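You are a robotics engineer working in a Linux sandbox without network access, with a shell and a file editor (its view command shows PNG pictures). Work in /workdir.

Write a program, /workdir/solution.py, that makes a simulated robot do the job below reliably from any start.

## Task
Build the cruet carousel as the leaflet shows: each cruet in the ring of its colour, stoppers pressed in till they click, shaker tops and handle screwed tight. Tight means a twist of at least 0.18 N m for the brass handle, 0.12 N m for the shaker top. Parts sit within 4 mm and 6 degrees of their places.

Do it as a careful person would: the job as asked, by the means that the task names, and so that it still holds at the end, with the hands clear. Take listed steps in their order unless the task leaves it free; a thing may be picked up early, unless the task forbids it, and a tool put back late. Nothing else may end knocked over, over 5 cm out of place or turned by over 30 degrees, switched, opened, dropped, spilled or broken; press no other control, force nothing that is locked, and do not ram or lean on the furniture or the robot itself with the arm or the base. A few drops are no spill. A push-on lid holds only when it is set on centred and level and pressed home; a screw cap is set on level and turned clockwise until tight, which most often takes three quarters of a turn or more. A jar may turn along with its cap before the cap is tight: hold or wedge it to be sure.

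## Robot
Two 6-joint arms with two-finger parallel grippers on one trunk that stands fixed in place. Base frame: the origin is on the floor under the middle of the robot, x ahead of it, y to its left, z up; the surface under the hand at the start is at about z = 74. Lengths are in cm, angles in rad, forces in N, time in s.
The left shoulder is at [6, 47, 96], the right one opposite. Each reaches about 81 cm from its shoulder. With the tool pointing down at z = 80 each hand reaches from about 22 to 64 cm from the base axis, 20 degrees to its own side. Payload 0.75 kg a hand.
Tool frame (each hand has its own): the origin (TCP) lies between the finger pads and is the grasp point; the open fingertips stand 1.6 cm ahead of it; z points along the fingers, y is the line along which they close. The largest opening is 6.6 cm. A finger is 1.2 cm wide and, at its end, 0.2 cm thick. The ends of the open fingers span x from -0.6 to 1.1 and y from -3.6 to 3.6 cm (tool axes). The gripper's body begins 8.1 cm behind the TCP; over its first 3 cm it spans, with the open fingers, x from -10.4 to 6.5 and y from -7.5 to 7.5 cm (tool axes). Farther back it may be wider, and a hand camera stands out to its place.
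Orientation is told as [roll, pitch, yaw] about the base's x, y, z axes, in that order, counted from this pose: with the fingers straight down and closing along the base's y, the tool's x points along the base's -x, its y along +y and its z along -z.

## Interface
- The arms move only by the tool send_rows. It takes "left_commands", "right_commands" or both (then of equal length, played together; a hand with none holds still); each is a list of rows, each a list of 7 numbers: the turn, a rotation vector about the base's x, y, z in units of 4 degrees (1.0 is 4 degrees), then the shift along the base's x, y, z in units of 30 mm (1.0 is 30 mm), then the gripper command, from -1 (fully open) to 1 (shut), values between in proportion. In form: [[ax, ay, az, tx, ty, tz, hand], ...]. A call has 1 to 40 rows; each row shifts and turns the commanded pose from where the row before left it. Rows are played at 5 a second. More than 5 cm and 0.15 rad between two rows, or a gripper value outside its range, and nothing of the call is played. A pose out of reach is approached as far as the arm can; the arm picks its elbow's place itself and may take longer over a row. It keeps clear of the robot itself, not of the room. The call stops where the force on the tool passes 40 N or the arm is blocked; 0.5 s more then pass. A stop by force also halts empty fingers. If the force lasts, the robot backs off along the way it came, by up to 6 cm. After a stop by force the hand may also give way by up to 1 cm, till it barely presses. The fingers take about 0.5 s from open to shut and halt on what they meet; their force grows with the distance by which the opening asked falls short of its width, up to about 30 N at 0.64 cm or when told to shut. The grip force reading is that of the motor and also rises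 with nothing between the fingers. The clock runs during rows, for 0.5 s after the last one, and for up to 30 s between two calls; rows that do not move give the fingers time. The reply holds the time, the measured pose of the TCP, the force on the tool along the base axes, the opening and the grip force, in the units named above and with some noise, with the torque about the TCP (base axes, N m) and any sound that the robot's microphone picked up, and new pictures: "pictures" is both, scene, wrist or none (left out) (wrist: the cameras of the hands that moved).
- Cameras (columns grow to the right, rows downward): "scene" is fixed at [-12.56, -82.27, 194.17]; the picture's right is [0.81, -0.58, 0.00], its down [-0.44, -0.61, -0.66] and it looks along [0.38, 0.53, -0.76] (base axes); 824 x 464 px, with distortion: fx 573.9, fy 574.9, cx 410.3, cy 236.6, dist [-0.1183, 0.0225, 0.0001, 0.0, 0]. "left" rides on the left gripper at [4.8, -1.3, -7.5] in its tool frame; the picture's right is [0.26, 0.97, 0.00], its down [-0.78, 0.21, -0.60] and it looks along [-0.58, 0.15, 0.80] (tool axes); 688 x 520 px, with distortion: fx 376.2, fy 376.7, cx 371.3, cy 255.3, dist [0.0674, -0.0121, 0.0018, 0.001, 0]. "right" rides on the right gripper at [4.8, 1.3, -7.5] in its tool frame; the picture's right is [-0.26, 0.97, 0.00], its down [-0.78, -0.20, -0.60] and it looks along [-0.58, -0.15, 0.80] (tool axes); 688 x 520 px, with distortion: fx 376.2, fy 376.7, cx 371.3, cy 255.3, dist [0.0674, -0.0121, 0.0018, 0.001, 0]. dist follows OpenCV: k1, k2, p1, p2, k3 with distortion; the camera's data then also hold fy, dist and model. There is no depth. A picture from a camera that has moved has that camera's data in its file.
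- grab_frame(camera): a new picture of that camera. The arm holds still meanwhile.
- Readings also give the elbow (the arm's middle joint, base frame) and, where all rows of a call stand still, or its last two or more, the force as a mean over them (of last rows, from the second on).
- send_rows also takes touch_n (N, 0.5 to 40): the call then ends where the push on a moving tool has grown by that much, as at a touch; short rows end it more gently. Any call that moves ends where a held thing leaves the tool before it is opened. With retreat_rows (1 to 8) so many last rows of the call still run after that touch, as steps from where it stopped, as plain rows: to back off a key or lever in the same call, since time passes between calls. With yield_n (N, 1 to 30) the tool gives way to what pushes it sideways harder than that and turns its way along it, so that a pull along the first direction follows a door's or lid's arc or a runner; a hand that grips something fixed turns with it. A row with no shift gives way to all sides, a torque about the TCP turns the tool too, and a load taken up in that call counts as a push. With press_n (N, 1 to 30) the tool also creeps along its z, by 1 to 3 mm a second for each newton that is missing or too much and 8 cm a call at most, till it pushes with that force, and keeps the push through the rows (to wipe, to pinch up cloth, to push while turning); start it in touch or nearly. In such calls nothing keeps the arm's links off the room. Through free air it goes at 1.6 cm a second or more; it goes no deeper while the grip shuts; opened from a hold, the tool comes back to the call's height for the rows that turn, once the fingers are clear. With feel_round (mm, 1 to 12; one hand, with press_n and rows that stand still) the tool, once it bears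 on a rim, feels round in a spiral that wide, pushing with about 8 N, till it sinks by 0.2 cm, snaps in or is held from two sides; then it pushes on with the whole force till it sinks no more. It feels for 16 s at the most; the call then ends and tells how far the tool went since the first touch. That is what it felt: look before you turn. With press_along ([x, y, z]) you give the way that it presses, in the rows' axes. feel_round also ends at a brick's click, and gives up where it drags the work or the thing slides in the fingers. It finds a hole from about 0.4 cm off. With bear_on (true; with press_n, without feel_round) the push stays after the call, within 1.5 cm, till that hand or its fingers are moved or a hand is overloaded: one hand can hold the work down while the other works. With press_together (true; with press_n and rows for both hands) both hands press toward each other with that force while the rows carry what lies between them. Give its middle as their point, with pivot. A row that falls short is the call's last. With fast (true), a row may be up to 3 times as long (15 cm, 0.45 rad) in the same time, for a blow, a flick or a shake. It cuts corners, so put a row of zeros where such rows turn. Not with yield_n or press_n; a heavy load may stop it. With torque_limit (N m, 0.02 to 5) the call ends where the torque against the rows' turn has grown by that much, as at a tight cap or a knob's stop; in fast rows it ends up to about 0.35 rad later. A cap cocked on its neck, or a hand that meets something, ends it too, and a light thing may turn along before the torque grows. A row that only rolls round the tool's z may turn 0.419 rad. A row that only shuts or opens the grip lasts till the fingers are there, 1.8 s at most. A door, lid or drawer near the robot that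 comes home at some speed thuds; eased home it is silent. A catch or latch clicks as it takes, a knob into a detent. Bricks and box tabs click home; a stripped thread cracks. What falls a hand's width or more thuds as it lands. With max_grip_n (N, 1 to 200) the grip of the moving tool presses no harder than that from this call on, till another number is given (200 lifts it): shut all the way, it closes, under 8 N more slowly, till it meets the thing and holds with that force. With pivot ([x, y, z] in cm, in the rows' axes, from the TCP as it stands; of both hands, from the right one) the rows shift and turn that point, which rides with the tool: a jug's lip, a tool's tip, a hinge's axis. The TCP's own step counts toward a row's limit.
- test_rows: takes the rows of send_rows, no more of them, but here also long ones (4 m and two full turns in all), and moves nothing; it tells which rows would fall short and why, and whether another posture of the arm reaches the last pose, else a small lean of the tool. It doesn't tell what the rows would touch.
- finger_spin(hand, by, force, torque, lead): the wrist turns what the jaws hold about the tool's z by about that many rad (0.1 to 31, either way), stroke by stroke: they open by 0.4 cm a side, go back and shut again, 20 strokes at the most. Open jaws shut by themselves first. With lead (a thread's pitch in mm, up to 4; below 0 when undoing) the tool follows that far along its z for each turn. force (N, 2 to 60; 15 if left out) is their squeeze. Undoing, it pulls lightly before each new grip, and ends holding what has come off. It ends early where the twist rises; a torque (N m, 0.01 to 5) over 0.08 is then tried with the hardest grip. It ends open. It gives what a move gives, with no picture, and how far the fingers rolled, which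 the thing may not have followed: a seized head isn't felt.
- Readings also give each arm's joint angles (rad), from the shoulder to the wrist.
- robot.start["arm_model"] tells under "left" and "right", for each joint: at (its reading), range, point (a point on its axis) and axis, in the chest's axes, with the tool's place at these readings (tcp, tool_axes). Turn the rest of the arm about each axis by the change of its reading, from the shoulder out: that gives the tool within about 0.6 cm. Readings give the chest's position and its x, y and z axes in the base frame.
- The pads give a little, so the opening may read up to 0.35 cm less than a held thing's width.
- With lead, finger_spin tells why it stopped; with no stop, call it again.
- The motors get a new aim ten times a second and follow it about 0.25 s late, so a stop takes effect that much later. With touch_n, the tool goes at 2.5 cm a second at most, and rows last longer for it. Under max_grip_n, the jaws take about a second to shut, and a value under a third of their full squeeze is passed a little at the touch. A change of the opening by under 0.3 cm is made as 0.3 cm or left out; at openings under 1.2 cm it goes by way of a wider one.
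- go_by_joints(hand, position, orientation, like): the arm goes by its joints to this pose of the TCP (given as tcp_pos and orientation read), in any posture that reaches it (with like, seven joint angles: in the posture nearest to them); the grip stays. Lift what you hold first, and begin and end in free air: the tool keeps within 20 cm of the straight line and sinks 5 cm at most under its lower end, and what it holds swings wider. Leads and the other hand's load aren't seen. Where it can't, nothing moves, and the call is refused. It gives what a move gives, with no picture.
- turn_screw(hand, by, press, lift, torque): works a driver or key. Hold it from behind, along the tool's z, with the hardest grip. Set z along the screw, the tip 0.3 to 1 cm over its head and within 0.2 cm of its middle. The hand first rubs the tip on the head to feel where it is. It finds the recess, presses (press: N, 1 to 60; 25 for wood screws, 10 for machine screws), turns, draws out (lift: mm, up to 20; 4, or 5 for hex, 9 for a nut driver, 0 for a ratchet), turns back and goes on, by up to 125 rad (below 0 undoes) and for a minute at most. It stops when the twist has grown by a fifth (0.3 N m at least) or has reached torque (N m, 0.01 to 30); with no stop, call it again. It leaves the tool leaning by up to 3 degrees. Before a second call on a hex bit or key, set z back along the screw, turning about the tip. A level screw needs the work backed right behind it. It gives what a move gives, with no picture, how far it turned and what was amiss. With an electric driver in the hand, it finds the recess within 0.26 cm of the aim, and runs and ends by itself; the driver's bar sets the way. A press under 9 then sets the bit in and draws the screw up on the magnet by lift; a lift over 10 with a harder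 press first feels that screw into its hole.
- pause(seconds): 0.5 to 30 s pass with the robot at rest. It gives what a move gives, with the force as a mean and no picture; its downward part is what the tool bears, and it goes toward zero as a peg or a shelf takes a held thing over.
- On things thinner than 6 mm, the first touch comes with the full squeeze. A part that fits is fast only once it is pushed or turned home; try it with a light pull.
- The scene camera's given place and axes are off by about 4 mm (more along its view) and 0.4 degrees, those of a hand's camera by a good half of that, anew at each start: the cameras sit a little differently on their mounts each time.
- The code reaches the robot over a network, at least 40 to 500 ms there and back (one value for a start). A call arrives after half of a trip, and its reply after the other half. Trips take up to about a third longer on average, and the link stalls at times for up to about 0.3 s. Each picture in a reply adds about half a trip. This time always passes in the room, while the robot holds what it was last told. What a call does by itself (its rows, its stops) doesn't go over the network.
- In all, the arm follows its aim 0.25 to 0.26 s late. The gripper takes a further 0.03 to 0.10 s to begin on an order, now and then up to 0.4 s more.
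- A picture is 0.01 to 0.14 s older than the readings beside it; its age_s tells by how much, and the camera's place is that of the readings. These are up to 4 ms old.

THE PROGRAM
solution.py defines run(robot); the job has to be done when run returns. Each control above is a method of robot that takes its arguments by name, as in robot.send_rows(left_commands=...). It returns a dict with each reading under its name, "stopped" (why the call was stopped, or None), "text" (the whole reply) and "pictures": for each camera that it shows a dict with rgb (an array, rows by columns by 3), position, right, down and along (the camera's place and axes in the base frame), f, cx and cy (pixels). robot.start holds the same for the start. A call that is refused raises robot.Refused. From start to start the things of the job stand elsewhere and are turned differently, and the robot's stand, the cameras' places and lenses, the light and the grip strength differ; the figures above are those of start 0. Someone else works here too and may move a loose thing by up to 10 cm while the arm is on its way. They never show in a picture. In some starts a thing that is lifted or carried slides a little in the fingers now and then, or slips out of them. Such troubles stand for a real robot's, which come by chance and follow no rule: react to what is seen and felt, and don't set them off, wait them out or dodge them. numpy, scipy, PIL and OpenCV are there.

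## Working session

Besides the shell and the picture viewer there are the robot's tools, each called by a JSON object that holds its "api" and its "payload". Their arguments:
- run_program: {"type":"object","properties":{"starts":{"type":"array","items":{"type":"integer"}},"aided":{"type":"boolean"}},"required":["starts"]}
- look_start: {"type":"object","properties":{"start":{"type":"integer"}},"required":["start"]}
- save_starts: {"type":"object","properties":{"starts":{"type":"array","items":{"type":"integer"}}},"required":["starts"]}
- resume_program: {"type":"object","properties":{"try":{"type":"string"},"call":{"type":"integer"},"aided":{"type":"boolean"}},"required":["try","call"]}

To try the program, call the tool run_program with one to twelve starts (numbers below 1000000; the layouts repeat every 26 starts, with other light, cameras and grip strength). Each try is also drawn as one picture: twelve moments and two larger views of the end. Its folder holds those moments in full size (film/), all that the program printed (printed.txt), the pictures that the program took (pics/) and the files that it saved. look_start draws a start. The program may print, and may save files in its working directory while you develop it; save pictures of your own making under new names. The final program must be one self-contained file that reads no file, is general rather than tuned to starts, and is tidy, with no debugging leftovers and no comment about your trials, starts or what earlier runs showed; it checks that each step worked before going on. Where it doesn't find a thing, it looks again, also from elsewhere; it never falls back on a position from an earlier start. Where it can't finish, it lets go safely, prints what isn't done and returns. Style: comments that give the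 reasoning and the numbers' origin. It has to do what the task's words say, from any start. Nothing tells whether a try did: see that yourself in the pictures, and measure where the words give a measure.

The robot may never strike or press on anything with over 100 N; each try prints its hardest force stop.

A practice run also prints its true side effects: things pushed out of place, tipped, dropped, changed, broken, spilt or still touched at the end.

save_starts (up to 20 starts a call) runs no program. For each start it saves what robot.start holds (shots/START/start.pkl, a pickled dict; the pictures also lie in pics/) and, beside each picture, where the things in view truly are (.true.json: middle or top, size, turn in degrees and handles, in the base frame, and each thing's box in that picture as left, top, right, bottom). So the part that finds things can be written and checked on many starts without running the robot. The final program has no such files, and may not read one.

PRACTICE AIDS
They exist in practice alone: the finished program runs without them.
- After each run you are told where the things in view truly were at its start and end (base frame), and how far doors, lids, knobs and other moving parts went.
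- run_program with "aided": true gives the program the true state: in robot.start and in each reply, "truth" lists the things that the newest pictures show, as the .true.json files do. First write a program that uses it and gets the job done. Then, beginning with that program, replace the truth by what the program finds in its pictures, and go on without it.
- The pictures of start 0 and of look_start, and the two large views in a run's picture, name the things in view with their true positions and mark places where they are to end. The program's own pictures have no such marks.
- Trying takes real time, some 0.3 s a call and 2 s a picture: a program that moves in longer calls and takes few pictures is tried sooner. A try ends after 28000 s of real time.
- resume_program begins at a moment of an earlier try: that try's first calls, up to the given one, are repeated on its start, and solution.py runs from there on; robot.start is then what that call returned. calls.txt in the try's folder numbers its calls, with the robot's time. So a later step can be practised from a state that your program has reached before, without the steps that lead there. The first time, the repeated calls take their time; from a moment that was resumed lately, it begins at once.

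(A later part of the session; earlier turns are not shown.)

```bash
cd /workdir && cat src/d_shape.py src/e_parts.py
```

```text
class Shape:
    """A solid of revolution: its section as (radius, height) corners, going out, up and back in.

    rims lists the corners that show as crisp circles (all, if left out); limbs tells whether its
    sides show too; a hole is not solid.
    """

    def __init__(self, section, rims=None, limbs=True, solid=True):
        self.section = np.array(section, float)
        self.rims = self.section[self.section[:, 0] > 0 if rims is None else np.array(rims, int)]
        self.radius, self.height = self.section.max(axis=0)
        a, b = self.section, np.roll(self.section, -1, axis=0)
        real = (a[:, 0] > 0) | (b[:, 0] > 0)
        self.a, self.b = a[real], b[real]
        self.normals = unit((self.b - self.a)[:, ::-1] * [1.0, -1.0])
        self.limbs, self.solid = limbs, solid
        # Its outer corners and the middles between them, each with all that lies below, fill it out.
        outer = np.r_[self.section, (self.a + self.b) / 2]
        hidden = ((outer[:, None] <= outer).all(axis=2) & (outer[:, None] < outer).any(axis=2)).any(axis=1)
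        self.steps = np.unique(outer[~hidden], axis=0)

    def edges(self, eye, spacing):
        """Points and tangents of the rims and limbs, as seen from eye (all in its own axes)."""
        points, tangents = [np.zeros((0, 3))], [np.zeros((0, 3))]
        for r, z in self.rims:
            phi = np.linspace(0, 2 * math.pi, int(np.clip(2 * math.pi * r / spacing, 12, 160)), endpoint=False)
            c, s = np.cos(phi), np.sin(phi)
            points.append(np.c_[r * c, r * s, np.full(len(phi), z)])
            tangents.append(np.c_[-s, c, np.zeros(len(phi))])
        off, bearing = max(math.hypot(eye[0], eye[1]), 1e-6), math.atan2(eye[1], eye[0])
        for a, b, n in zip(self.a, self.b, self.normals) if self.limbs else ():
            cosine = (a[0] - n[1] / n[0] * (eye[2] - a[1])) / off if n[0] > 0.05 else 2.0
            if abs(cosine) < 1:
                count = max(1, int(np.linalg.norm(b - a) / spacing))
                rz = a + (b - a) * ((np.arange(count) + 0.5) / count)[:, None]
                for phi in (bearing + math.acos(cosine), bearing - math.acos(cosine)):
                    lift = np.array([heading(phi), UP])
                    points.append(rz @ lift)
                    tangents.append(np.tile(unit(b - a) @ lift, (count, 1)))
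        return np.concatenate(points), np.concatenate(tangents)

    def surface(self, count=160):
        """Points spread evenly over its faces, and their normals."""
        area = np.cumsum(np.linalg.norm(self.b - self.a, axis=1) * (self.a + self.b)[:, 0])
        k = np.arange(count)
        face = np.searchsorted(area, (k + 0.5) / count * area[-1])
        rz = self.a[face] + (self.b - self.a)[face] * (0.2 + 0.6 * (k * 0.7549 % 1))[:, None]
        out = np.c_[np.cos(k * 2.39996), np.sin(k * 2.39996)]  # the golden angle
        return np.c_[out * rz[:, :1], rz[:, 1]], np.c_[out * self.normals[face, :1], self.normals[face, 1]]

    def blocks(self, points, eye):
        """Whether the sight lines from points to eye cut one of its faces (each is a cone)."""
        d = eye - points
        far = np.linalg.norm(d, axis=1, keepdims=True)
        d = d / far
        aa = (d[:, :2] ** 2).sum(axis=1, keepdims=True)
        bb = (d[:, :2] * points[:, :2]).sum(axis=1, keepdims=True)
        cc = (points[:, :2] ** 2).sum(axis=1, keepdims=True)
        nr, nz = self.normals.T
        k0, k1 = (self.normals * self.a).sum(axis=1) - nz * points[:, 2:], -nz * d[:, 2:]
        A, B, C = nr ** 2 * aa - k1 ** 2, nr ** 2 * bb - k0 * k1, nr ** 2 * cc - k0 ** 2
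        square = B * B - A * C
        hit = np.zeros(len(points), bool)
        side = self.b - self.a
        for sign in (1.0, -1.0):
            t = (-B + sign * np.sqrt(np.maximum(square, 0))) / np.where(np.abs(A) < 1e-12, 1e-12, A)
            r = np.sqrt(np.maximum(aa * t * t + 2 * bb * t + cc, 0)) - self.a[:, 0]
            z = points[:, 2:] + t * d[:, 2:] - self.a[:, 1]
            along = (r * side[:, 0] + z * side[:, 1]) / (side ** 2).sum(axis=1)
            hit |= ((square > -1e-9) & (t > 0.06) & (t < far) & (along >= 0) & (along <= 1)
                    & (np.abs(r * nr + z * nz) < 1e-3)).any(axis=1)
        return hit


class Sphere(Shape):
    """A ball resting on its origin; only its silhouette shows."""

    def __init__(self, radius):
        angles = np.linspace(0, math.pi, 9)
        super().__init__(radius * np.c_[np.sin(angles).round(6), 1 - np.cos(angles)], rims=[])

    def edges(self, eye, spacing):
        centre = UP * self.radius
        towards, sine = unit(eye - centre), self.radius / np.linalg.norm(eye - centre)
        a = unit(np.cross(towards, [0.8, 0.6, 0.0]))
        b = np.cross(towards, a)
        phi = np.linspace(0, 2 * math.pi, int(np.clip(2 * math.pi * self.radius / spacing, 16, 80)), endpoint=False)
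        c, s = np.cos(phi)[:, None], np.sin(phi)[:, None]
        return centre + self.radius * (sine * towards + math.sqrt(1 - sine ** 2) * (c * a + s * b)), c * b - s * a


class Thing:
    """A part: its pose (origin in the middle of its underside) and its pieces, each a shape with an offset."""

    def __init__(self, kind, pose):
        self.kind, self.pose = kind, pose
        self.pieces = KINDS[kind]
        self.radius = self.pieces[0][0].radius
        self.height = self.pieces[0][0].height
        self.size = math.hypot(self.radius, self.height / 2) + 0.1  # of a sphere that holds it

    def middle(self):
        return self.pose.apply(UP * self.height / 2)

    def skin(self):
        """Points all over it, in its own axes."""
        shape = self.pieces[0][0]
        out = np.array([heading(a) for a in np.arange(20) * math.pi / 10])
        return np.concatenate([shape.surface(int(40 + 6 * self.radius ** 2))[0]] + [out * r + UP * z for r, z in shape.section])

    def upright(self):
        return self.pose.tilt() < 0.35

    def away(self, point):
        """The level distance of its middle from a point, or from many."""
        return np.linalg.norm(np.asarray(point)[..., :2] - self.middle()[:2], axis=-1)

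    def posts(self):
        """Upright cylinders (x, y, radius, top) that together hold it."""
        if self.upright():
            return np.array([[*p[:2], r, p[2]] for shape, offset in self.pieces if shape.solid
                             for r, z in shape.steps for p in [self.pose.apply(offset + UP * z)]])
        section = self.pieces[0][0].section
        return np.array([[*p[:2], self.radius, p[2] + self.radius * math.sin(self.pose.tilt())]
                         for p in self.pose.apply(np.outer(np.linspace(0.15, 0.85, 4) * section[:, 1].max(), UP))])

    def blocks(self, points, eye):
        points, eye = self.pose.local(points), self.pose.local(eye)
        near = np.linalg.norm(np.cross(unit(eye - points), UP * self.height / 2 - points), axis=1) < self.size
        hit = np.zeros(len(points), bool)
        if near.any():
            for shape, offset in self.pieces:
                if shape.solid:
                    hit[near] |= shape.blocks(points[near] - offset, eye - offset)
        return hit

    def visible(self, points, view, others):
        keep = view.in_sight(points)
        for thing in [self] + [t for t in others if t is not self]:
            if keep.any() and (thing is self or thing.may_hide(self, view.pose.p)):
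                keep[keep] = ~thing.blocks(points[keep], view.pose.p)
        return keep

    def may_hide(self, other, eye):
        a, b = self.middle() - eye, other.middle() - eye
        near, far = np.linalg.norm(a), np.linalg.norm(b)
        return (near - self.size < far + other.size
                and np.linalg.norm(a / near - b / far) < 1.3 * (self.size / near + other.size / far))

    def colours(self, views, others=(), piece=0):
        """Colours from all over one piece's visible surface, as shares of the cameras' white."""
        shape, offset = self.pieces[piece]
        points, normals = shape.surface()
        points, normals = self.pose.apply(points + offset), normals @ self.pose.R.T
        colours = [np.zeros((0, 3))]
        for view in views:
            facing = points[np.sum(unit(view.pose.p - points) * normals, axis=1) > 0.4]
            facing = facing[self.visible(facing, view, others)]
            if len(facing):
                colours.append(view.sample(view.project(facing)) / view.chain.white)
        return np.concatenate(colours)

    def outline(self, view, others=(), pixels=5.0):
        """Its visible edges in a view, about that many pixels apart: points and picture normals."""
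        eye = self.pose.local(view.pose.p)
        if not view.may_show(self.middle(), self.size):
            return np.zeros((0, 3)), np.zeros((0, 2))
        spacing = pixels * max(np.linalg.norm(eye), 6.0) / view.focal[0]
        parts = [shape.edges(eye - offset, spacing) for shape, offset in self.pieces]
        points = self.pose.apply(np.concatenate([p + offset for (p, _), (_, offset) in zip(parts, self.pieces)]))
        tangents = np.concatenate([t for _, t in parts]) @ self.pose.R.T
        keep = self.visible(points, view, others)
        points, tangents = points[keep], tangents[keep]
        along = unit(view.project(points + 0.01 * tangents) - view.project(points))
        return points, along[:, ::-1] * [1.0, -1.0]


def edge_strength(view, pixels, normals, reach):
    """Colour contrast across each edge, at offsets of half a pixel out to reach on both sides."""
    steps = np.arange(-2 * reach - 2, 2 * reach + 3) * 0.5
    line = pixels[:, None] + steps[None, :, None] * normals[:, None]
    aside = normals[:, None, ::-1] * [1.5, -1.5]
    colours = view.sample(np.stack([line - aside, line, line + aside])).mean(axis=0)
    # Dividing by the brightness's root keeps edges in the shade comparable with those in the light.
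    change = colours[:, 4:] - colours[:, :-4]
    return np.linalg.norm(change, axis=2) / np.sqrt(colours[:, 2:-2].mean(axis=2) + 15.0), steps[2:-2]


def nearest_edges(view, pixels, normals, reach):
    """For each predicted edge the offset (px) of the best edge near it, and how clear that is (0..1)."""
    strength, steps = edge_strength(view, pixels, normals, int(math.ceil(reach)) + 1)
    mid = strength[:, 1:-1]
    peak = (mid >= strength[:, :-2]) & (mid > strength[:, 2:])
    clear = mid ** 2 / (mid ** 2 + 0.9 ** 2)  # the grain alone gives about 0.3
    merit = np.where(peak, clear * np.sqrt(np.sqrt(mid)) * np.exp(-(steps[1:-1] / reach) ** 2), 0.0)
    k, rows = merit.argmax(axis=1), np.arange(len(pixels))
    left, top, right = (strength[rows, k + i] for i in range(3))
    offset = steps[k + 1] + 0.25 * (left - right) / np.minimum(left - 2 * top + right, -1e-6)
    found = merit[rows, k] > 0
    return np.where(found, offset, 0.0), np.where(found, clear[rows, k], 0.0)


def edge_equations(thing, view, others, reach):
    """Edge misses of a thing in a view: (change with its twist, misses in px, weights, points)."""
    points, normals = thing.outline(view, others)
    if len(points) < 4:
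        return np.zeros((0, 6)), np.zeros(0), np.zeros(0), np.zeros((0, 3))
    offset, clear = nearest_edges(view, view.project(points), normals, reach)
    across = np.einsum("ni,nij->nj", normals, view.by_point(points))
    weight = clear / (1 + (offset / (0.35 * reach + 0.3)) ** 2) ** 2
    return np.c_[across, np.cross(points - thing.pose.p, across)], offset, weight, points


def fit(loose, views, others=(), reaches=(8, 5, 3, 2, 2), trusted=None):
    """Moves things until their edges lie on those of the pictures; returns for each the share that do.

    loose lists (things, spread): these things may be off together, about the first one's origin, by
    six sizes (cm, rad) along the base axes, or by twists given as rows. Each view but the trusted
    one may be shifted by the half millimetre that the calibration leaves.
    """
    bases = [np.diag(spread) if np.ndim(spread) == 1 else np.array(spread) for _, spread in loose]
    bases = [basis[np.abs(basis).sum(axis=1) > 0] for basis in bases]
    ends = np.cumsum([0] + [len(basis) for basis in bases])
    twists = {thing: np.zeros((ends[-1], 6)) for group, _ in loose for thing in group}
    for (group, _), basis, first in zip(loose, bases, ends):
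        for thing in group:
            swing = np.cross(basis[:, 3:], thing.pose.p - group[0].pose.p)
            twists[thing][first:first + len(basis)] = np.c_[basis[:, :3] + swing, basis[:, 3:]]
    total, others = np.zeros(ends[-1]), list(dict.fromkeys([*twists, *others]))
    for reach in reaches:
        H, g = np.eye(len(total)), -total
        tally = {thing: np.array([0.0, 5.0]) for thing in twists}
        for view in views:
            N = np.zeros((len(total) + 4,) * 2)
            for thing, twist in twists.items():
                J, offset, weight, _ = edge_equations(thing, view, others, reach)
                A = np.c_[J[:, :3] * (0.0 if view is trusted else 0.05), J @ twist.T, offset]
                N += A.T @ (A * weight[:, None])
                tally[thing] += weight.sum(), len(weight)
            N = N[3:, 3:] - N[3:, :3] @ np.linalg.solve(N[:3, :3] + np.eye(3), N[:3, 3:])
            H, g = H + N[:-1, :-1], g + N[:-1, -1]
        step = np.linalg.solve(H, g)
        total = total + step
        for thing, twist in twists.items():
            thing.pose = thing.pose.moved(step @ twist)
    return {thing: good / count for thing, (good, count) in tally.items()}


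def shift_grid(first, second, reach, step):
    """Twists that shift along two directions by up to reach."""
    ticks = np.arange(-round(reach / step), round(reach / step) + 1) * step
    return np.array([np.r_[a * first + b * second, 0, 0, 0] for a in ticks for b in ticks if math.hypot(a, b) <= reach])


def scan(things, twists, views, others=()):
    """Tries things at many small motions about the first one's origin, and makes the one that matches best.

    This finds the right edges where fit, which goes to the nearest ones, would settle on wrong ones.
    """
    origin, others = things[0].pose.p, list(dict.fromkeys([*things, *others]))
    turns = Rotation.from_rotvec(twists[:, 3:]).as_matrix()
    score = np.zeros(len(twists))
    for view in views:
        points, normals = (np.concatenate(part) for part in zip(*[thing.outline(view, others, 8.0) for thing in things]))
        if len(points):
            pixels = view.project((points - origin) @ turns.transpose(0, 2, 1) + origin + twists[:, None, :3])
            across, along = (np.sum((np.sqrt(view.sample(pixels + d) + 15) - np.sqrt(view.sample(pixels - d) + 15)) ** 2, axis=-1)
                             for d in (1.3 * normals, normals[:, ::-1] * [1.3, -1.3]))
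            score += (across / (across + 3 * along + 0.3)).sum(axis=1)
    size = np.linalg.norm(twists, axis=1)
    best = np.argmax((score + 1) * (1 - 0.06 * (size / size.max()) ** 2))  # in a tie, the smaller motion
    for thing in things:
        thing.pose = Pose(origin + twists[best, :3] + turns[best] @ (thing.pose.p - origin), turns[best] @ thing.pose.R)


TABLE = 74.0  # from the robot's description
TRAY = 74.5  # the trays' floors are 5 mm thick
POCKET_CIRCLE, RING_CIRCLE = 4.6, 6.8


def _one(*args, **kwargs):
    return [(Shape(*args, **kwargs), np.zeros(3))]


def _around(shape, radius, count):
    return [(shape, radius * heading(2 * math.pi * k / count)) for k in range(count)]


# The kit's parts (cm), measured by fitting these sections to close views from several sides.
_SHAKER = _one([(0, 0), (1.82, 0), (2.0, 0.25), (2.0, 4.23), (1.4, 4.66), (1.4, 6.0), (1.03, 6.0), (1.03, 4.6),
                (0, 4.6)], rims=[1, 3, 4, 5, 6])
_BOTTLE = _one([(0, 0), (1.8, 0), (2.0, 0.27), (1.98, 4.88), (1.08, 6.27), (1.08, 7.62), (0.65, 7.62), (0.65, 6.2),
                (0, 6.2)], rims=[1, 4, 5, 6])
KINDS = {
    "foot": _one([(0, 0), (8.5, 0), (8.5, 1.0), (8.02, 1.55), (5.32, 1.55), (3.89, 1.55), (0.6, 1.55), (0.6, 6.7),
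                  (0.5, 6.88), (0.4, 6.88), (0.4, 9.0), (0.28, 9.15), (0, 9.15)], rims=[1, 2, 3, 4, 5, 6, 8, 11]),
    "cage": _one([(0.65, 0), (6.1, 0), (6.1, 1.0), (1.4, 1.0), (1.4, 1.87), (0.65, 1.87)])
    + _around(Shape([(1.06, 0), (1.2, 0), (1.2, 1.0), (1.06, 1.0)], rims=[3], limbs=False, solid=False),
              POCKET_CIRCLE, 6),
    "ball": [(Sphere(1.0), np.zeros(3))],
    "platter": _one([(0.65, 0), (9.8, 0), (9.8, 0.87), (9.65, 1.0), (1.69, 1.0), (1.69, 3.22), (0.68, 3.22)],
                    rims=[1, 2, 4, 5, 6])
    + _around(Shape([(0, 1.0), (2.42, 1.0), (2.42, 1.8), (2.32, 1.8), (2.13, 1.58), (2.13, 1.03), (0, 1.03)],
                    rims=[1, 2, 4, 5]), RING_CIRCLE, 5),
    "collar": _one([(0.45, 0), (1.4, 0), (1.4, 0.8), (0.52, 0.8)]),
    "handle": _one([(0, 0), (1.26, 0), (1.26, 1.59), (0.55, 2.09), (0.55, 4.3), (1.27, 4.61), (1.27, 5.81),
                    (0.78, 6.33), (0, 6.33)]),
    "pepper": _SHAKER,
    "salt": _SHAKER,
    "chilli": _one([(0, 0), (1.85, 0), (2.0, 0.22), (2.0, 4.8), (1.64, 4.8), (1.64, 0.8), (0, 0.8)], rims=[1, 3, 4]),
    "vinegar": _BOTTLE,
    "soy": _BOTTLE,
    "lid": _one([(0, 0), (1.5, 0), (1.5, 0.68), (2.0, 0.68), (2.0, 0.98), (0.69, 1.42), (0.69, 2.58), (0.5, 2.8),
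                 (0, 2.8)]),
    "stopper": _one([(0, 0), (0.5, 0), (0.63, 0.15), (0.63, 0.9), (1.1, 0.9), (1.1, 2.2), (0.8, 2.58), (0, 2.58)],
                    rims=[1, 4, 6]),
    "top": _one([(0, 0), (1.66, 0), (1.66, 1.56), (0, 1.56)]),
}

COUNTS = {**dict.fromkeys(KINDS, 1), "ball": 6, "stopper": 2, "top": 2}
CRUETS = ("soy", "vinegar", "chilli", "salt", "pepper")

# Colours as shares of white. A cruet's is the mean of its own and that of its ring, which is lit from above.
COLOURS = {"soy": (0.15, 0.15, 0.14), "vinegar": (0.5, 0.16, 0.13), "chilli": (0.24, 0.41, 0.3),
           "salt": (0.68, 0.68, 0.66), "pepper": (0.17, 0.25, 0.4), "lid": (0.3, 0.5, 0.36),
           "handle": (0.4, 0.27, 0.06), "collar": (0.55, 0.42, 0.11), "stopper": (0.72, 0.7, 0.66),
           "top": (0.55, 0.55, 0.53), "ball": (0.42, 0.38, 0.32)}


def colour_gap(colours, kind):
    """How unlike a kind the median of some colours is: by hue, and less by brightness, which shade changes."""
    r, g, b = np.log((np.median(colours, axis=0) + 0.03) / (np.array(COLOURS[kind]) + 0.03))
    return math.hypot(r - g, b - g, 0.5 * g)
```

```bash
cd /workdir && cat src/f_find.py src/g_arm.py
```

```text
def calibrate(views, chains, tracks, things=(), rounds=12):
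    """Finds both arms' reading errors from the feature tracks and, once found, the parts' edges.

    The features tie the views together; the parts, which stand at known heights, fix the rest.
    Returns the share of the features that fit.
    """
    prior, each = np.tile(Chain.SPREAD, len(chains)) ** -2.0, len(Chain.SPREAD)
    for k in range(rounds):
        H, g, follow, share = feature_equations(views, chains, tracks, 1.5 if things else max(1.5, 40 * 0.6 ** k))
        H, g = H + np.diag(prior), g + prior * np.concatenate([chain.errors for chain in chains])
        solutions = []
        for thing in things:
            rows = [np.zeros((0, len(g) + 4))]
            for view in views:
                J, offset, weight, points = edge_equations(thing, view, things, max(2.0, 6.0 - 1.5 * k))
                by_error = np.zeros((len(J), len(g)))
                first = each * chains.index(view.chain)
                by_camera = -np.c_[J[:, :3], np.cross(points - view.pose.p, J[:, :3])]
                by_error[:, first:first + each] = by_camera @ view.by_errors()
                # Neighbouring edge points err alike: a part counts for some 40 of them in a view.
                weight = weight * 40.0 / (40.0 + weight.sum()) / 0.5 ** 2
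                rows.append(np.c_[J[:, [0, 1, 5]], by_error, -offset] * np.sqrt(weight)[:, None])
            A = np.concatenate(rows)
            N = A.T @ A
            solved = np.linalg.solve(N[:3, :3] + np.diag([1.0, 1.0, 100.0]), N[:3, 3:])
            N = N[3:, 3:] - N[3:, :3] @ solved
            H, g = H + N[:-1, :-1], g + N[:-1, -1]
            solutions.append(solved)
        step = -np.linalg.solve(H, g)
        follow(step)
        for thing, solved in zip(things, solutions):
            x, y, spin = -solved @ np.r_[step, 1.0]
            thing.pose = thing.pose.moved(np.array([x, y, 0, 0, 0, spin]))
        for i, chain in enumerate(chains):
            chain.errors += step[each * i:each * i + each]
        for view in views:
            view.update()
    return share


class Chart:
    """A patch of the table as the views show it from above, level by level."""

    def __init__(self, views, low, high, cell=0.1):
        self.views, self.cell = views, cell
        self.xs, self.ys = (np.arange(a, b, cell) for a, b in zip(low, high))
        self.fields = {}

    def points(self, z, stride=1):
        x, y = np.meshgrid(self.xs[::stride], self.ys[::stride], indexing="ij")
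        return np.stack([x, y, np.full(x.shape, z)], axis=-1)

    def from_above(self, view, z):
        """A view redrawn on the level z: (slices of the chart, colours, weights); None if it shows none of it."""
        coarse = self.points(z, 8)
        pixels = view.project(coarse).astype(np.float32)
        rise = view.pose.p - coarse
        far = np.linalg.norm(rise, axis=-1)
        # Far and slanting parts of a view are too coarse to count.
        weight = view.clear_at(pixels) * np.clip(4 * (rise[..., 2] / far - 0.45), 0, 1) * np.clip((50 - far) / 20, 0, 1)
        i, j = np.nonzero(weight)
        if len(i) < 4 or i.min() == i.max() or j.min() == j.max():
            return None
        part = np.s_[i.min():i.max() + 1, j.min():j.max() + 1]
        size = (8 * (j.max() - j.min()), 8 * (i.max() - i.min()))
        fine = [cv2.warpAffine(a[part].astype(np.float32), np.diag([8.0, 8.0, 1.0])[:2], size) for a in (pixels, weight)]
        return (np.s_[8 * i.min():8 * i.max(), 8 * j.min():8 * j.max()],
                cv2.remap(view.smooth, fine[0], None, cv2.INTER_LINEAR).astype(np.float32), fine[1] * view.clear_at(fine[0]))

    def field(self, z):
        """The mean direction of edges on a level: cosine and sine of twice their normal's angle, by their strength.

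        Edges that truly lie on the level agree between the views; all others average out.
        """
        z = round(z, 1)
        if z not in self.fields:
            total = np.zeros((3, len(self.xs), len(self.ys)), np.float32)
            for view in self.views:
                drawn = self.from_above(view, z)
                if drawn:
                    part, colours, weight = drawn
                    root = np.sqrt(colours + 15.0)  # as in edge_strength
                    gx, gy = (cv2.Sobel(root, cv2.CV_32F, *order) for order in ((0, 1), (1, 0)))
                    xx, yy, xy = (np.einsum("ijk,ijk->ij", a, b) for a, b in ((gx, gx), (gy, gy), (gx, gy)))
                    total[:, part[0], part[1]] += weight * np.array([xx - yy, 2 * xy, xx + yy + 1.5]) / (xx + yy + 1.5)
            self.fields[z] = (total[:2] / (total[2] + 0.3)).astype(np.float16)
        return self.fields[z]

    def match(self, points, tangents):
        """How well edges through these points, with x and y counted from each place of the chart, show (up to 1)."""
        n = int(np.abs(points[:, :2]).max() / self.cell) + 3
        cells = np.round(points[:, :2] / self.cell).astype(int) + n
        twice = 2 * np.arctan2(tangents[:, 0], -tangents[:, 1])
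        score = np.zeros((len(self.xs), len(self.ys)), np.float32)
        for z in np.unique(points[:, 2].round(1)):
            own = points[:, 2].round(1) == z
            for field, part in zip(self.field(z), (np.cos, np.sin)):
                kernel = np.zeros((2 * n + 1, 2 * n + 1), np.float32)
                np.add.at(kernel, tuple(cells[own].T), part(twice[own]) / len(points))
                score += cv2.filter2D(field.astype(np.float32), -1, cv2.GaussianBlur(kernel, (0, 0), 0.7),
                                      borderType=cv2.BORDER_CONSTANT)
        return score

    def cover(self):
        """How many views, by weight, show each place at the height of the trays."""
        count = np.zeros((len(self.xs), len(self.ys)), np.float32)
        for part, _, weight in filter(None, (self.from_above(view, TRAY) for view in self.views)):
            count[part] += weight
        return count

    def peaks(self, score, count):
        """The cells of the highest scores that lie at least 1.2 cm apart."""
        cells, score, n = [], score.copy(), int(1.2 / self.cell)
        for _ in range(count):
            i, j = np.unravel_index(score.argmax(), score.shape)
            cells.append((i, j))
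            score[max(i - n, 0):i + n + 1, max(j - n, 0):j + n + 1] = -1
        return cells


# The circles (radius, height) by which each kind is first spotted from above.
MARKS = {
    "foot": [(5.32, 1.55), (3.89, 1.55), (8.5, 1.0)],
    "cage": [(6.1, 1.0), (0.65, 1.87)],
    "ball": [(1.05, 1.0)],
    "platter": [(9.8, 0.95), (1.69, 3.22)],
    "collar": [(1.4, 0.8), (0.5, 0.8)],
    "handle": [(0.78, 6.33), (1.27, 5.81)],
    "pepper": [(1.4, 6.0), (1.03, 6.0)],
    "salt": [(1.4, 6.0), (1.03, 6.0)],
    "chilli": [(2.0, 4.8), (1.64, 4.8)],
    "vinegar": [(1.08, 7.62), (0.65, 7.62)],
    "soy": [(1.08, 7.62), (0.65, 7.62)],
    "lid": [(2.0, 0.98)],
    "stopper": [(0.8, 2.58), (1.1, 2.0)],
    "top": [(1.66, 1.56)],
}


def rests(kind):
    """The poses in which a part can rest on level ground at height zero, the upright one first."""
    shape = KINDS[kind][0][0]
    poses = [Pose(np.zeros(3))]
    if kind not in ("foot", "cage", "platter", "ball"):
        section = np.r_[shape.section, shape.section * [-1, 1]]
        corners = section[ConvexHull(section).vertices]
        centre = np.array([0.0, shape.surface()[0][:, 2].mean()])
        for a, b in zip(corners, np.roll(corners, -1, axis=0)):
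            nr, nz = unit((b - a)[::-1] * [1.0, -1.0])
            if nr > -1e-6 and nz > -0.99 and 0.15 < (centre - a) @ (b - a) / ((b - a) @ (b - a)) < 0.85:
                poses.append(Pose(UP * (a @ [nr, nz]), turn([0.0, math.atan2(nr, -nz), 0.0])))
    return poses


def candidates(chart, kind, rest, free, count):
    """Things of a kind, resting in the pose rest, at the likeliest of the chart's free places."""
    thing = Thing(kind, rest)
    if thing.upright():
        ring = np.array([heading(a) for a in np.arange(400) * math.pi / 200])
        marks = [(r * ring + UP * (rest.p[2] + z), np.cross(UP, ring)) for r, z in MARKS[kind]]
        points, tangents = (np.concatenate(part) for part in zip(*marks))
        yaws = [0.0]
    else:
        # Its edges as seen from above, as far as they run level, each put on the nearest half centimetre.
        eye = rest.local(thing.middle() + [0.1, 0.1, 60.0])
        points, tangents = thing.pieces[0][0].edges(eye, 0.05)
        points, tangents = rest.apply(points), tangents @ rest.R.T
        keep = (np.abs(tangents[:, 2]) < 0.6) & ~thing.blocks(points, rest.apply(eye))
        points, tangents = points[keep] - thing.middle() * [1, 1, 0], tangents[keep]
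        points[:, 2] = np.round(points[:, 2] * 2) / 2
        yaws = np.arange(1 if rest.R[2, 2] < -0.99 else 24) * math.pi / 12
    score, best_yaw = np.full(free.shape, -1.0), np.zeros(free.shape)
    for yaw in yaws:
        trial = chart.match(points @ turn(UP * yaw).T, tangents @ turn(UP * yaw).T)
        better = free & (trial > score)
        score[better], best_yaw[better] = trial[better], yaw
    things = []
    for i, j in chart.peaks(score, count):
        if score[i, j] > 0.2:
            spun = Pose([chart.xs[i], chart.ys[j], 0.0], turn(UP * best_yaw[i, j]))
            things.append(Thing(kind, spun @ rest.shifted(-thing.middle() * [1, 1, 0])))
            if len(thing.pieces) > 1:
                find_spin(things[-1], chart.views)
    return things


def find_spin(thing, views, others=()):
    """Turns the cage or the platter about its axis until its pockets or rings lie on those of the pictures.

    It turns by half their pitch at the most, so each piece keeps its number.
    """
    pitch = 2 * math.pi / (len(thing.pieces) - 1)
    shape, offset = thing.pieces[1]
    spins = np.arange(-0.5, 0.5, 0.01) * pitch
    phi = np.arange(20) * math.pi / 10
    out = np.c_[np.cos(phi), np.sin(phi), 0 * phi]
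    centres = np.array([[turn(UP * spin) @ piece[1] for piece in thing.pieces[1:]] for spin in spins])
    total, count = np.zeros(len(spins)), np.zeros(len(spins))
    for view in views:
        if view.may_show(thing.middle(), thing.size):
            # Inside a pocket or ring the colour is another than just outside.
            inner, outer = (view.project(thing.pose.apply(centres[:, :, None] + out * (shape.radius + d)
                                                          + UP * (shape.height + 1.0) / 2)) for d in (-0.45, 0.45))
            flat = inner.reshape(len(spins), -1, 2).astype(np.float32)
            clear = view.clear_at(flat) * view.clear_at(outer.reshape(flat.shape).astype(np.float32))
            change = np.linalg.norm(np.sqrt(view.sample(inner) + 15) - np.sqrt(view.sample(outer) + 15), axis=-1)
            total += (np.minimum(change, 3.0).reshape(clear.shape) * clear).sum(axis=1)
            count += clear.sum(axis=1)
    thing.pose = Pose(thing.pose.p, thing.pose.R @ turn(UP * spins[np.argmax(total / (count + 10))]))


class Plate:
    """A flat rectangle with round corners that lies roughly square to the robot: a tray or the ball strip."""

    def __init__(self, pose, half, corner):
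        self.pose, self.half, self.corner = pose, np.array(half), corner

    def border(self, spacing, inset=0.0):
        """Points and tangents along its straight edges."""
        points, tangents = [], []
        for axis, sign in ((0, 1), (0, -1), (1, 1), (1, -1)):
            length = self.half[1 - axis] - max(self.corner, inset)
            for t in np.linspace(-length, length, int(2 * length / spacing) + 2):
                points.append(np.eye(3)[axis] * sign * (self.half[axis] - inset) + np.eye(3)[1 - axis] * t)
                tangents.append(np.eye(3)[1 - axis])
        return self.pose.apply(points), np.array(tangents) @ self.pose.R.T

    def outside(self, points):
        """How far points lie outside it, seen from above; below zero within."""
        beyond = np.abs((points[..., :2] - self.pose.p[:2]) @ self.pose.R[:2, :2]) - self.half
        return np.linalg.norm(np.maximum(beyond, 0), axis=-1) + np.minimum(beyond.max(axis=-1), 0)


def find_plate(chart, half, corner, z, allowed):
    """The best match for a plate with its top at z and its middle at an allowed place: (score, plate)."""
    best = (-1.0, None)
    for yaw in np.radians(np.arange(-15.0, 15.1)):
        plate = Plate(Pose(UP * z, turn(UP * yaw)), half, corner)
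        score = np.where(allowed, chart.match(*plate.border(chart.cell)), -1)
        (i, j), = chart.peaks(score, 1)
        plate.pose.p[:2] = chart.xs[i], chart.ys[j]
        best = max(best, (score[i, j], plate), key=lambda b: b[0])
    return best


FULL_OPENING = 6.6
WRIST_REACH = 59.2  # shoulder to wrist; the arm is straight at 60.6, and steers badly just before


class Trouble(Exception):
    """A step did not go as planned."""


def row(twist, grip):
    """A row of send_rows: turns count in 4 degrees, shifts in 3 cm."""
    return [float(x) for x in np.r_[np.degrees(twist[3:]) / 4, twist[:3] / 3, grip]]


class Link:
    """The line to the robot; keeps the newest readings and the sounds since they were last asked for."""

    def __init__(self, robot):
        self.robot = robot
        self.reply = dict(robot.start)
        self.sounds = []

    def call(self, name, **arguments):
        try:
            answer = getattr(self.robot, name)(**arguments)
        except self.robot.Refused as refusal:
            raise Trouble("the robot refused: %s" % refusal) from refusal
        self.reply.update(answer)
        self.sounds += [line for line in answer["text"].splitlines() if line.startswith("heard")]
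        return answer

    def heard(self, *words):
        sounds, self.sounds = self.sounds, []
        return any(word in sound for word in words for sound in sounds)

    def send(self, rows_by_arm, **options):
        """Plays rows, 40 at a call, for one hand or both; returns why they were stopped, or None."""
        length = max(len(rows) for rows in rows_by_arm.values())
        for first in range(0, length, 40):
            commands = {arm.side + "_commands": (rows + arm.still(length - len(rows)))[first:first + 40]
                        for arm, rows in rows_by_arm.items()}
            if self.call("send_rows", **commands, **options)["stopped"]:
                for arm in rows_by_arm:  # after a stop the command is the measured pose
                    arm.slack, arm.strain = np.zeros(6), np.zeros(6)
                break
        return self.reply["stopped"]


class Arm:
    """Moves one hand to true poses, in spite of reading errors and joint friction."""

    # A joint follows its command only once that leads by PLAY, and then pushes by STIFF (N m per rad)
    # for each further lead. Both are from comparing commands with readings.
    PLAY = np.radians([0.2, 0.65, 0.25, 0.2, 0.25, 0.3])
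    STIFF = np.array([43.0, 265.0, 227.0, 10.4, 37.0, 10.4])
    RUN = np.radians([0.7, 1.6, 0.8, 1.0, 1.0, 1.5])  # a run well beyond the play

    def __init__(self, link, side):
        self.link, self.side = link, side
        self.sign = 1.0 if side == "left" else -1.0
        self.chain = Chain(link.reply, side)
        self.eye = np.array([4.8, -1.3 * self.sign, -7.5])  # its camera, in tool axes
        self.slack = np.zeros(6)  # how far each joint's command is thought to lead it
        self.strain = np.zeros(6)  # and how much farther, since something is in the hand's way
        self.aim = None
        self.grip = -1.0
        self.held, self.hold, self.width = None, None, 0.0  # the part in the hand, its pose in tool axes, its width

    def reading(self, name):
        return self.link.reply[self.side + "_" + name]

    @property
    def opening(self):
        return float(self.reading("grip_width"))

    def read_pose(self):
        return Pose(self.reading("tcp_pos"), Rotation.from_euler("xyz", self.reading("orientation")).as_matrix() @ TOOL_DOWN)

    def joints(self):
        """Read joint angles, sharpened by the tool's pose, which is told more finely."""
        q = np.array(self.reading("joint angles"))[Chain.JOINTS]
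        miss = self.chain.frames(q)[0].twist_to(self.read_pose())
        J = self.chain.jacobian(q) * np.array([1, 1, 1, 20, 20, 20])[:, None]
        return q + np.linalg.solve(J.T @ J + 0.5 * np.eye(6), J.T @ (miss * [1, 1, 1, 20, 20, 20]))

    def pose(self):
        return self.chain.correction(self.joints()) @ self.read_pose()

    def held_pose(self):
        return self.pose() @ self.hold

    def bearing(self, point):
        """The heading from the shoulder to a point."""
        return math.atan2(point[1] - self.chain.shoulder[1], point[0] - self.chain.shoulder[0])

    def distance(self, points):
        """The level distance from the shoulder."""
        return np.linalg.norm(points[..., :2] - self.chain.shoulder[:2], axis=-1)

    def reach_left(self, pose):
        """How much nearer than its limit the wrist is for this pose (cm)."""
        wrist = pose.p - pose.R[:, 2] * np.linalg.norm(self.chain.tool.p - self.chain.points[4])
        return WRIST_REACH - np.linalg.norm(wrist - self.chain.shoulder - self.chain.errors[12:15])

    def within_reach(self, pose):
        """The pose, drawn in towards the shoulder as far as is needed."""
        while self.reach_left(pose) < 0 and self.distance(pose.p) > 20.0:
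            pose = pose.shifted(-0.3 * heading(self.bearing(pose.p)))
        return pose

    def joints_for(self, pose):
        """The joint readings at which the hand truly has this pose; None if it can't."""
        q = self.chain.solve(self.chain.base().inverse() @ pose) if self.reach_left(pose) > -0.9 else None
        if q is None:
            return None
        q = q - self.chain.errors[:6]
        inside = (q > self.chain.limits[:, 0] + 0.04) & (q < self.chain.limits[:, 1] - 0.04)
        return q if inside.all() and q[4] > 0.12 else None

    def must_reach(self, pose):
        q = self.joints_for(pose)
        if q is None:
            raise Trouble("the %s hand can't reach %s" % (self.side, np.round(pose.p, 1)))
        return q

    def way(self, start, goal, pace):
        """Joint angles a row apart from start to goal, with gentle ends and at most pace cm a row.

        The wrist's joints turn evenly, so they never pass a limit. The fingertips go straight but
        for a bend round the shoulder, so the way is in reach if both its ends are.
        """
        a, b = self.chain.true_pose(start).p, self.chain.true_pose(goal).p
        centre, swing = self.chain.shoulder * [1, 1, 0], wrap(self.bearing(b) - self.bearing(a))
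        rows = max(np.linalg.norm(b - a) / pace, np.linalg.norm(goal - start) / 0.13)
        ramp = min(2, int(rows / 2))
        steps = np.r_[np.arange(1, ramp + 1) / (ramp + 1), np.ones(max(1, math.ceil(rows - ramp)))]
        steps = np.r_[steps, steps[:ramp][::-1]]
        path = []
        for share in np.cumsum(steps) / steps.sum():
            point = centre + turn(UP * swing * share) @ ((1 - share) * (a - centre) + share * turn(-UP * swing) @ (b - centre))
            q = start + (goal - start) * share
            for _ in range(2):
                J = self.chain.jacobian(q)[:3, :3]
                q[:3] += np.linalg.solve(J.T @ J + 10.0 * np.eye(3), J.T @ (point - self.chain.true_pose(q).p))
            path.append(q)
        return path

    def path_through(self, goals, pace):
        """The way through several joint postures; it halts a row at each, as the arm would cut the corner."""
        path = [self.joints()]
        for goal in goals:
            path += self.way(path[-1], goal, pace) + [goal]
        return path[1:-1]

    def still(self, count):
        return [row(np.zeros(6), self.grip)] * count

    def rows_for(self, path):
        """Rows that take the joints along path, each joint's command leading it by its play."""
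        q = self.joints()
        command = self.chain.frames(q + self.slack + self.strain)[0]
        rows, self.strain, self.aim = [], np.zeros(6), path[-1]
        for aim in path:
            # A joint that has hardly anything to do is left in its friction.
            urge = np.clip(np.abs(aim - q) / np.radians(0.12) - 0.25, 0, 1)
            self.slack = self.slack + urge * (np.sign(aim - q) * self.PLAY - self.slack)
            q, target = aim, self.chain.frames(aim + self.slack)[0]
            twist = command.twist_to(target)
            pieces = math.ceil(max(np.linalg.norm(twist[:3]) / 4.9, np.linalg.norm(twist[3:]) / 0.147, 1e-9))
            rows += [row(twist / pieces, self.grip)] * pieces
            command = target
        return rows

    def play(self, rows, **options):
        """Sends rows and makes sure that what the hand held is still in it."""
        stopped = self.link.send({self: rows}, **options)
        if self.held and (self.opening < self.width - 0.7 or "left the" in (stopped or "")):
            raise Trouble("the %s slipped out of the hand" % self.held.kind)
        return stopped

    def move(self, *goals, pace=4.0):
        """A move through free air."""
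        stopped = self.play(self.rows_for(self.path_through([self.must_reach(goal) for goal in goals], pace)))
        if stopped:
            raise Trouble(stopped)

    def approach(self, goal, via=(), pace=4.0):
        """Comes to goal from 1.5 cm above, on a last run in which every joint slides one way.

        Joints that have no part in coming down still go by more than their play, so that they all
        stop the same distance behind their commands each time.
        """
        q = self.must_reach(goal)
        down = np.linalg.lstsq(self.chain.jacobian(q), np.r_[-1.5 * UP, 0, 0, 0], rcond=1e-4)[0]
        run = np.where(np.abs(down) > 0.0015, np.sign(down), 1.0) * np.maximum(np.abs(down), self.RUN)
        path = self.path_through([self.must_reach(pose) for pose in via] + [q - run], pace)
        stopped = self.play(self.rows_for(path + [q - run * share for share in (1.0, 0.65, 0.3, 0.0)]))
        if stopped:
            raise Trouble(stopped)

    def push(self, goal, pace=0.5, **options):
        """Moves to a goal that something may keep the hand from."""
        stopped = self.play(self.rows_for(self.way(self.joints(), self.must_reach(goal), pace)), **options)
        if not stopped:
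            self.strain = self.aim - self.joints()
        return stopped

    def bear(self, poses, force, **options):
        """Goes through poses, a row each, while pushing on what is there with force (N, base axes).

        Simply aiming deeper would make the soft arm skid outward by half as much. Instead each
        joint's command leads by its own share of the load, so the push is straight.
        """
        path = [q + self.chain.jacobian(q)[:3].T @ force / 100 / self.STIFF for q in map(self.must_reach, poses)]
        before = self.joints() + self.strain
        ramp = [before + (path[0] - before) * share for share in (0.33, 0.67)]
        stopped = self.play(self.rows_for(ramp + path) + self.still(2), **options)
        if not stopped:
            self.strain = self.aim - self.joints()
        return stopped

    def relax(self):
        """Takes the command back to where the hand is, so that it does not jump on letting go."""
        q = self.joints()
        twist = self.chain.frames(q + self.slack + self.strain)[0].twist_to(self.chain.frames(q)[0])
        self.slack, self.strain = np.zeros(6), np.zeros(6)
        self.link.send({self: [row(twist / 3, self.grip)] * 3})

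    def ask_opening(self, width):
        """Sets the opening that the next rows ask for."""
        self.grip = float(np.clip(1 - 2 * width / FULL_OPENING, -1, 1))

    def set_opening(self, width):
        self.ask_opening(width)
        self.link.send({self: self.still(1)})

    def facing(self, target, distance, yaw, lean):
        """The pose at which the camera sees target from that distance, between the fingertips."""
        R = attitude(yaw, lean)
        return Pose(target - R @ (self.eye + distance * unit(np.array([0.0, 0.0, 2.5]) - self.eye)), R)

    def holding_at(self, point, R):
        """The pose nearest to the axes R at which the held part stands upright at point."""
        axis = R @ self.hold.R[:, 2]
        tip = np.cross(axis, UP)
        R = turn(unit(tip) * math.atan2(np.linalg.norm(tip), axis[2])) @ R
        return Pose(point - R @ self.hold.p, R)

    def look(self):
        picture = self.link.call("grab_frame", camera=self.side)["pictures"][self.side]
        return View(picture, self.chain, self.joints(), self.read_pose(), self.opening)
```

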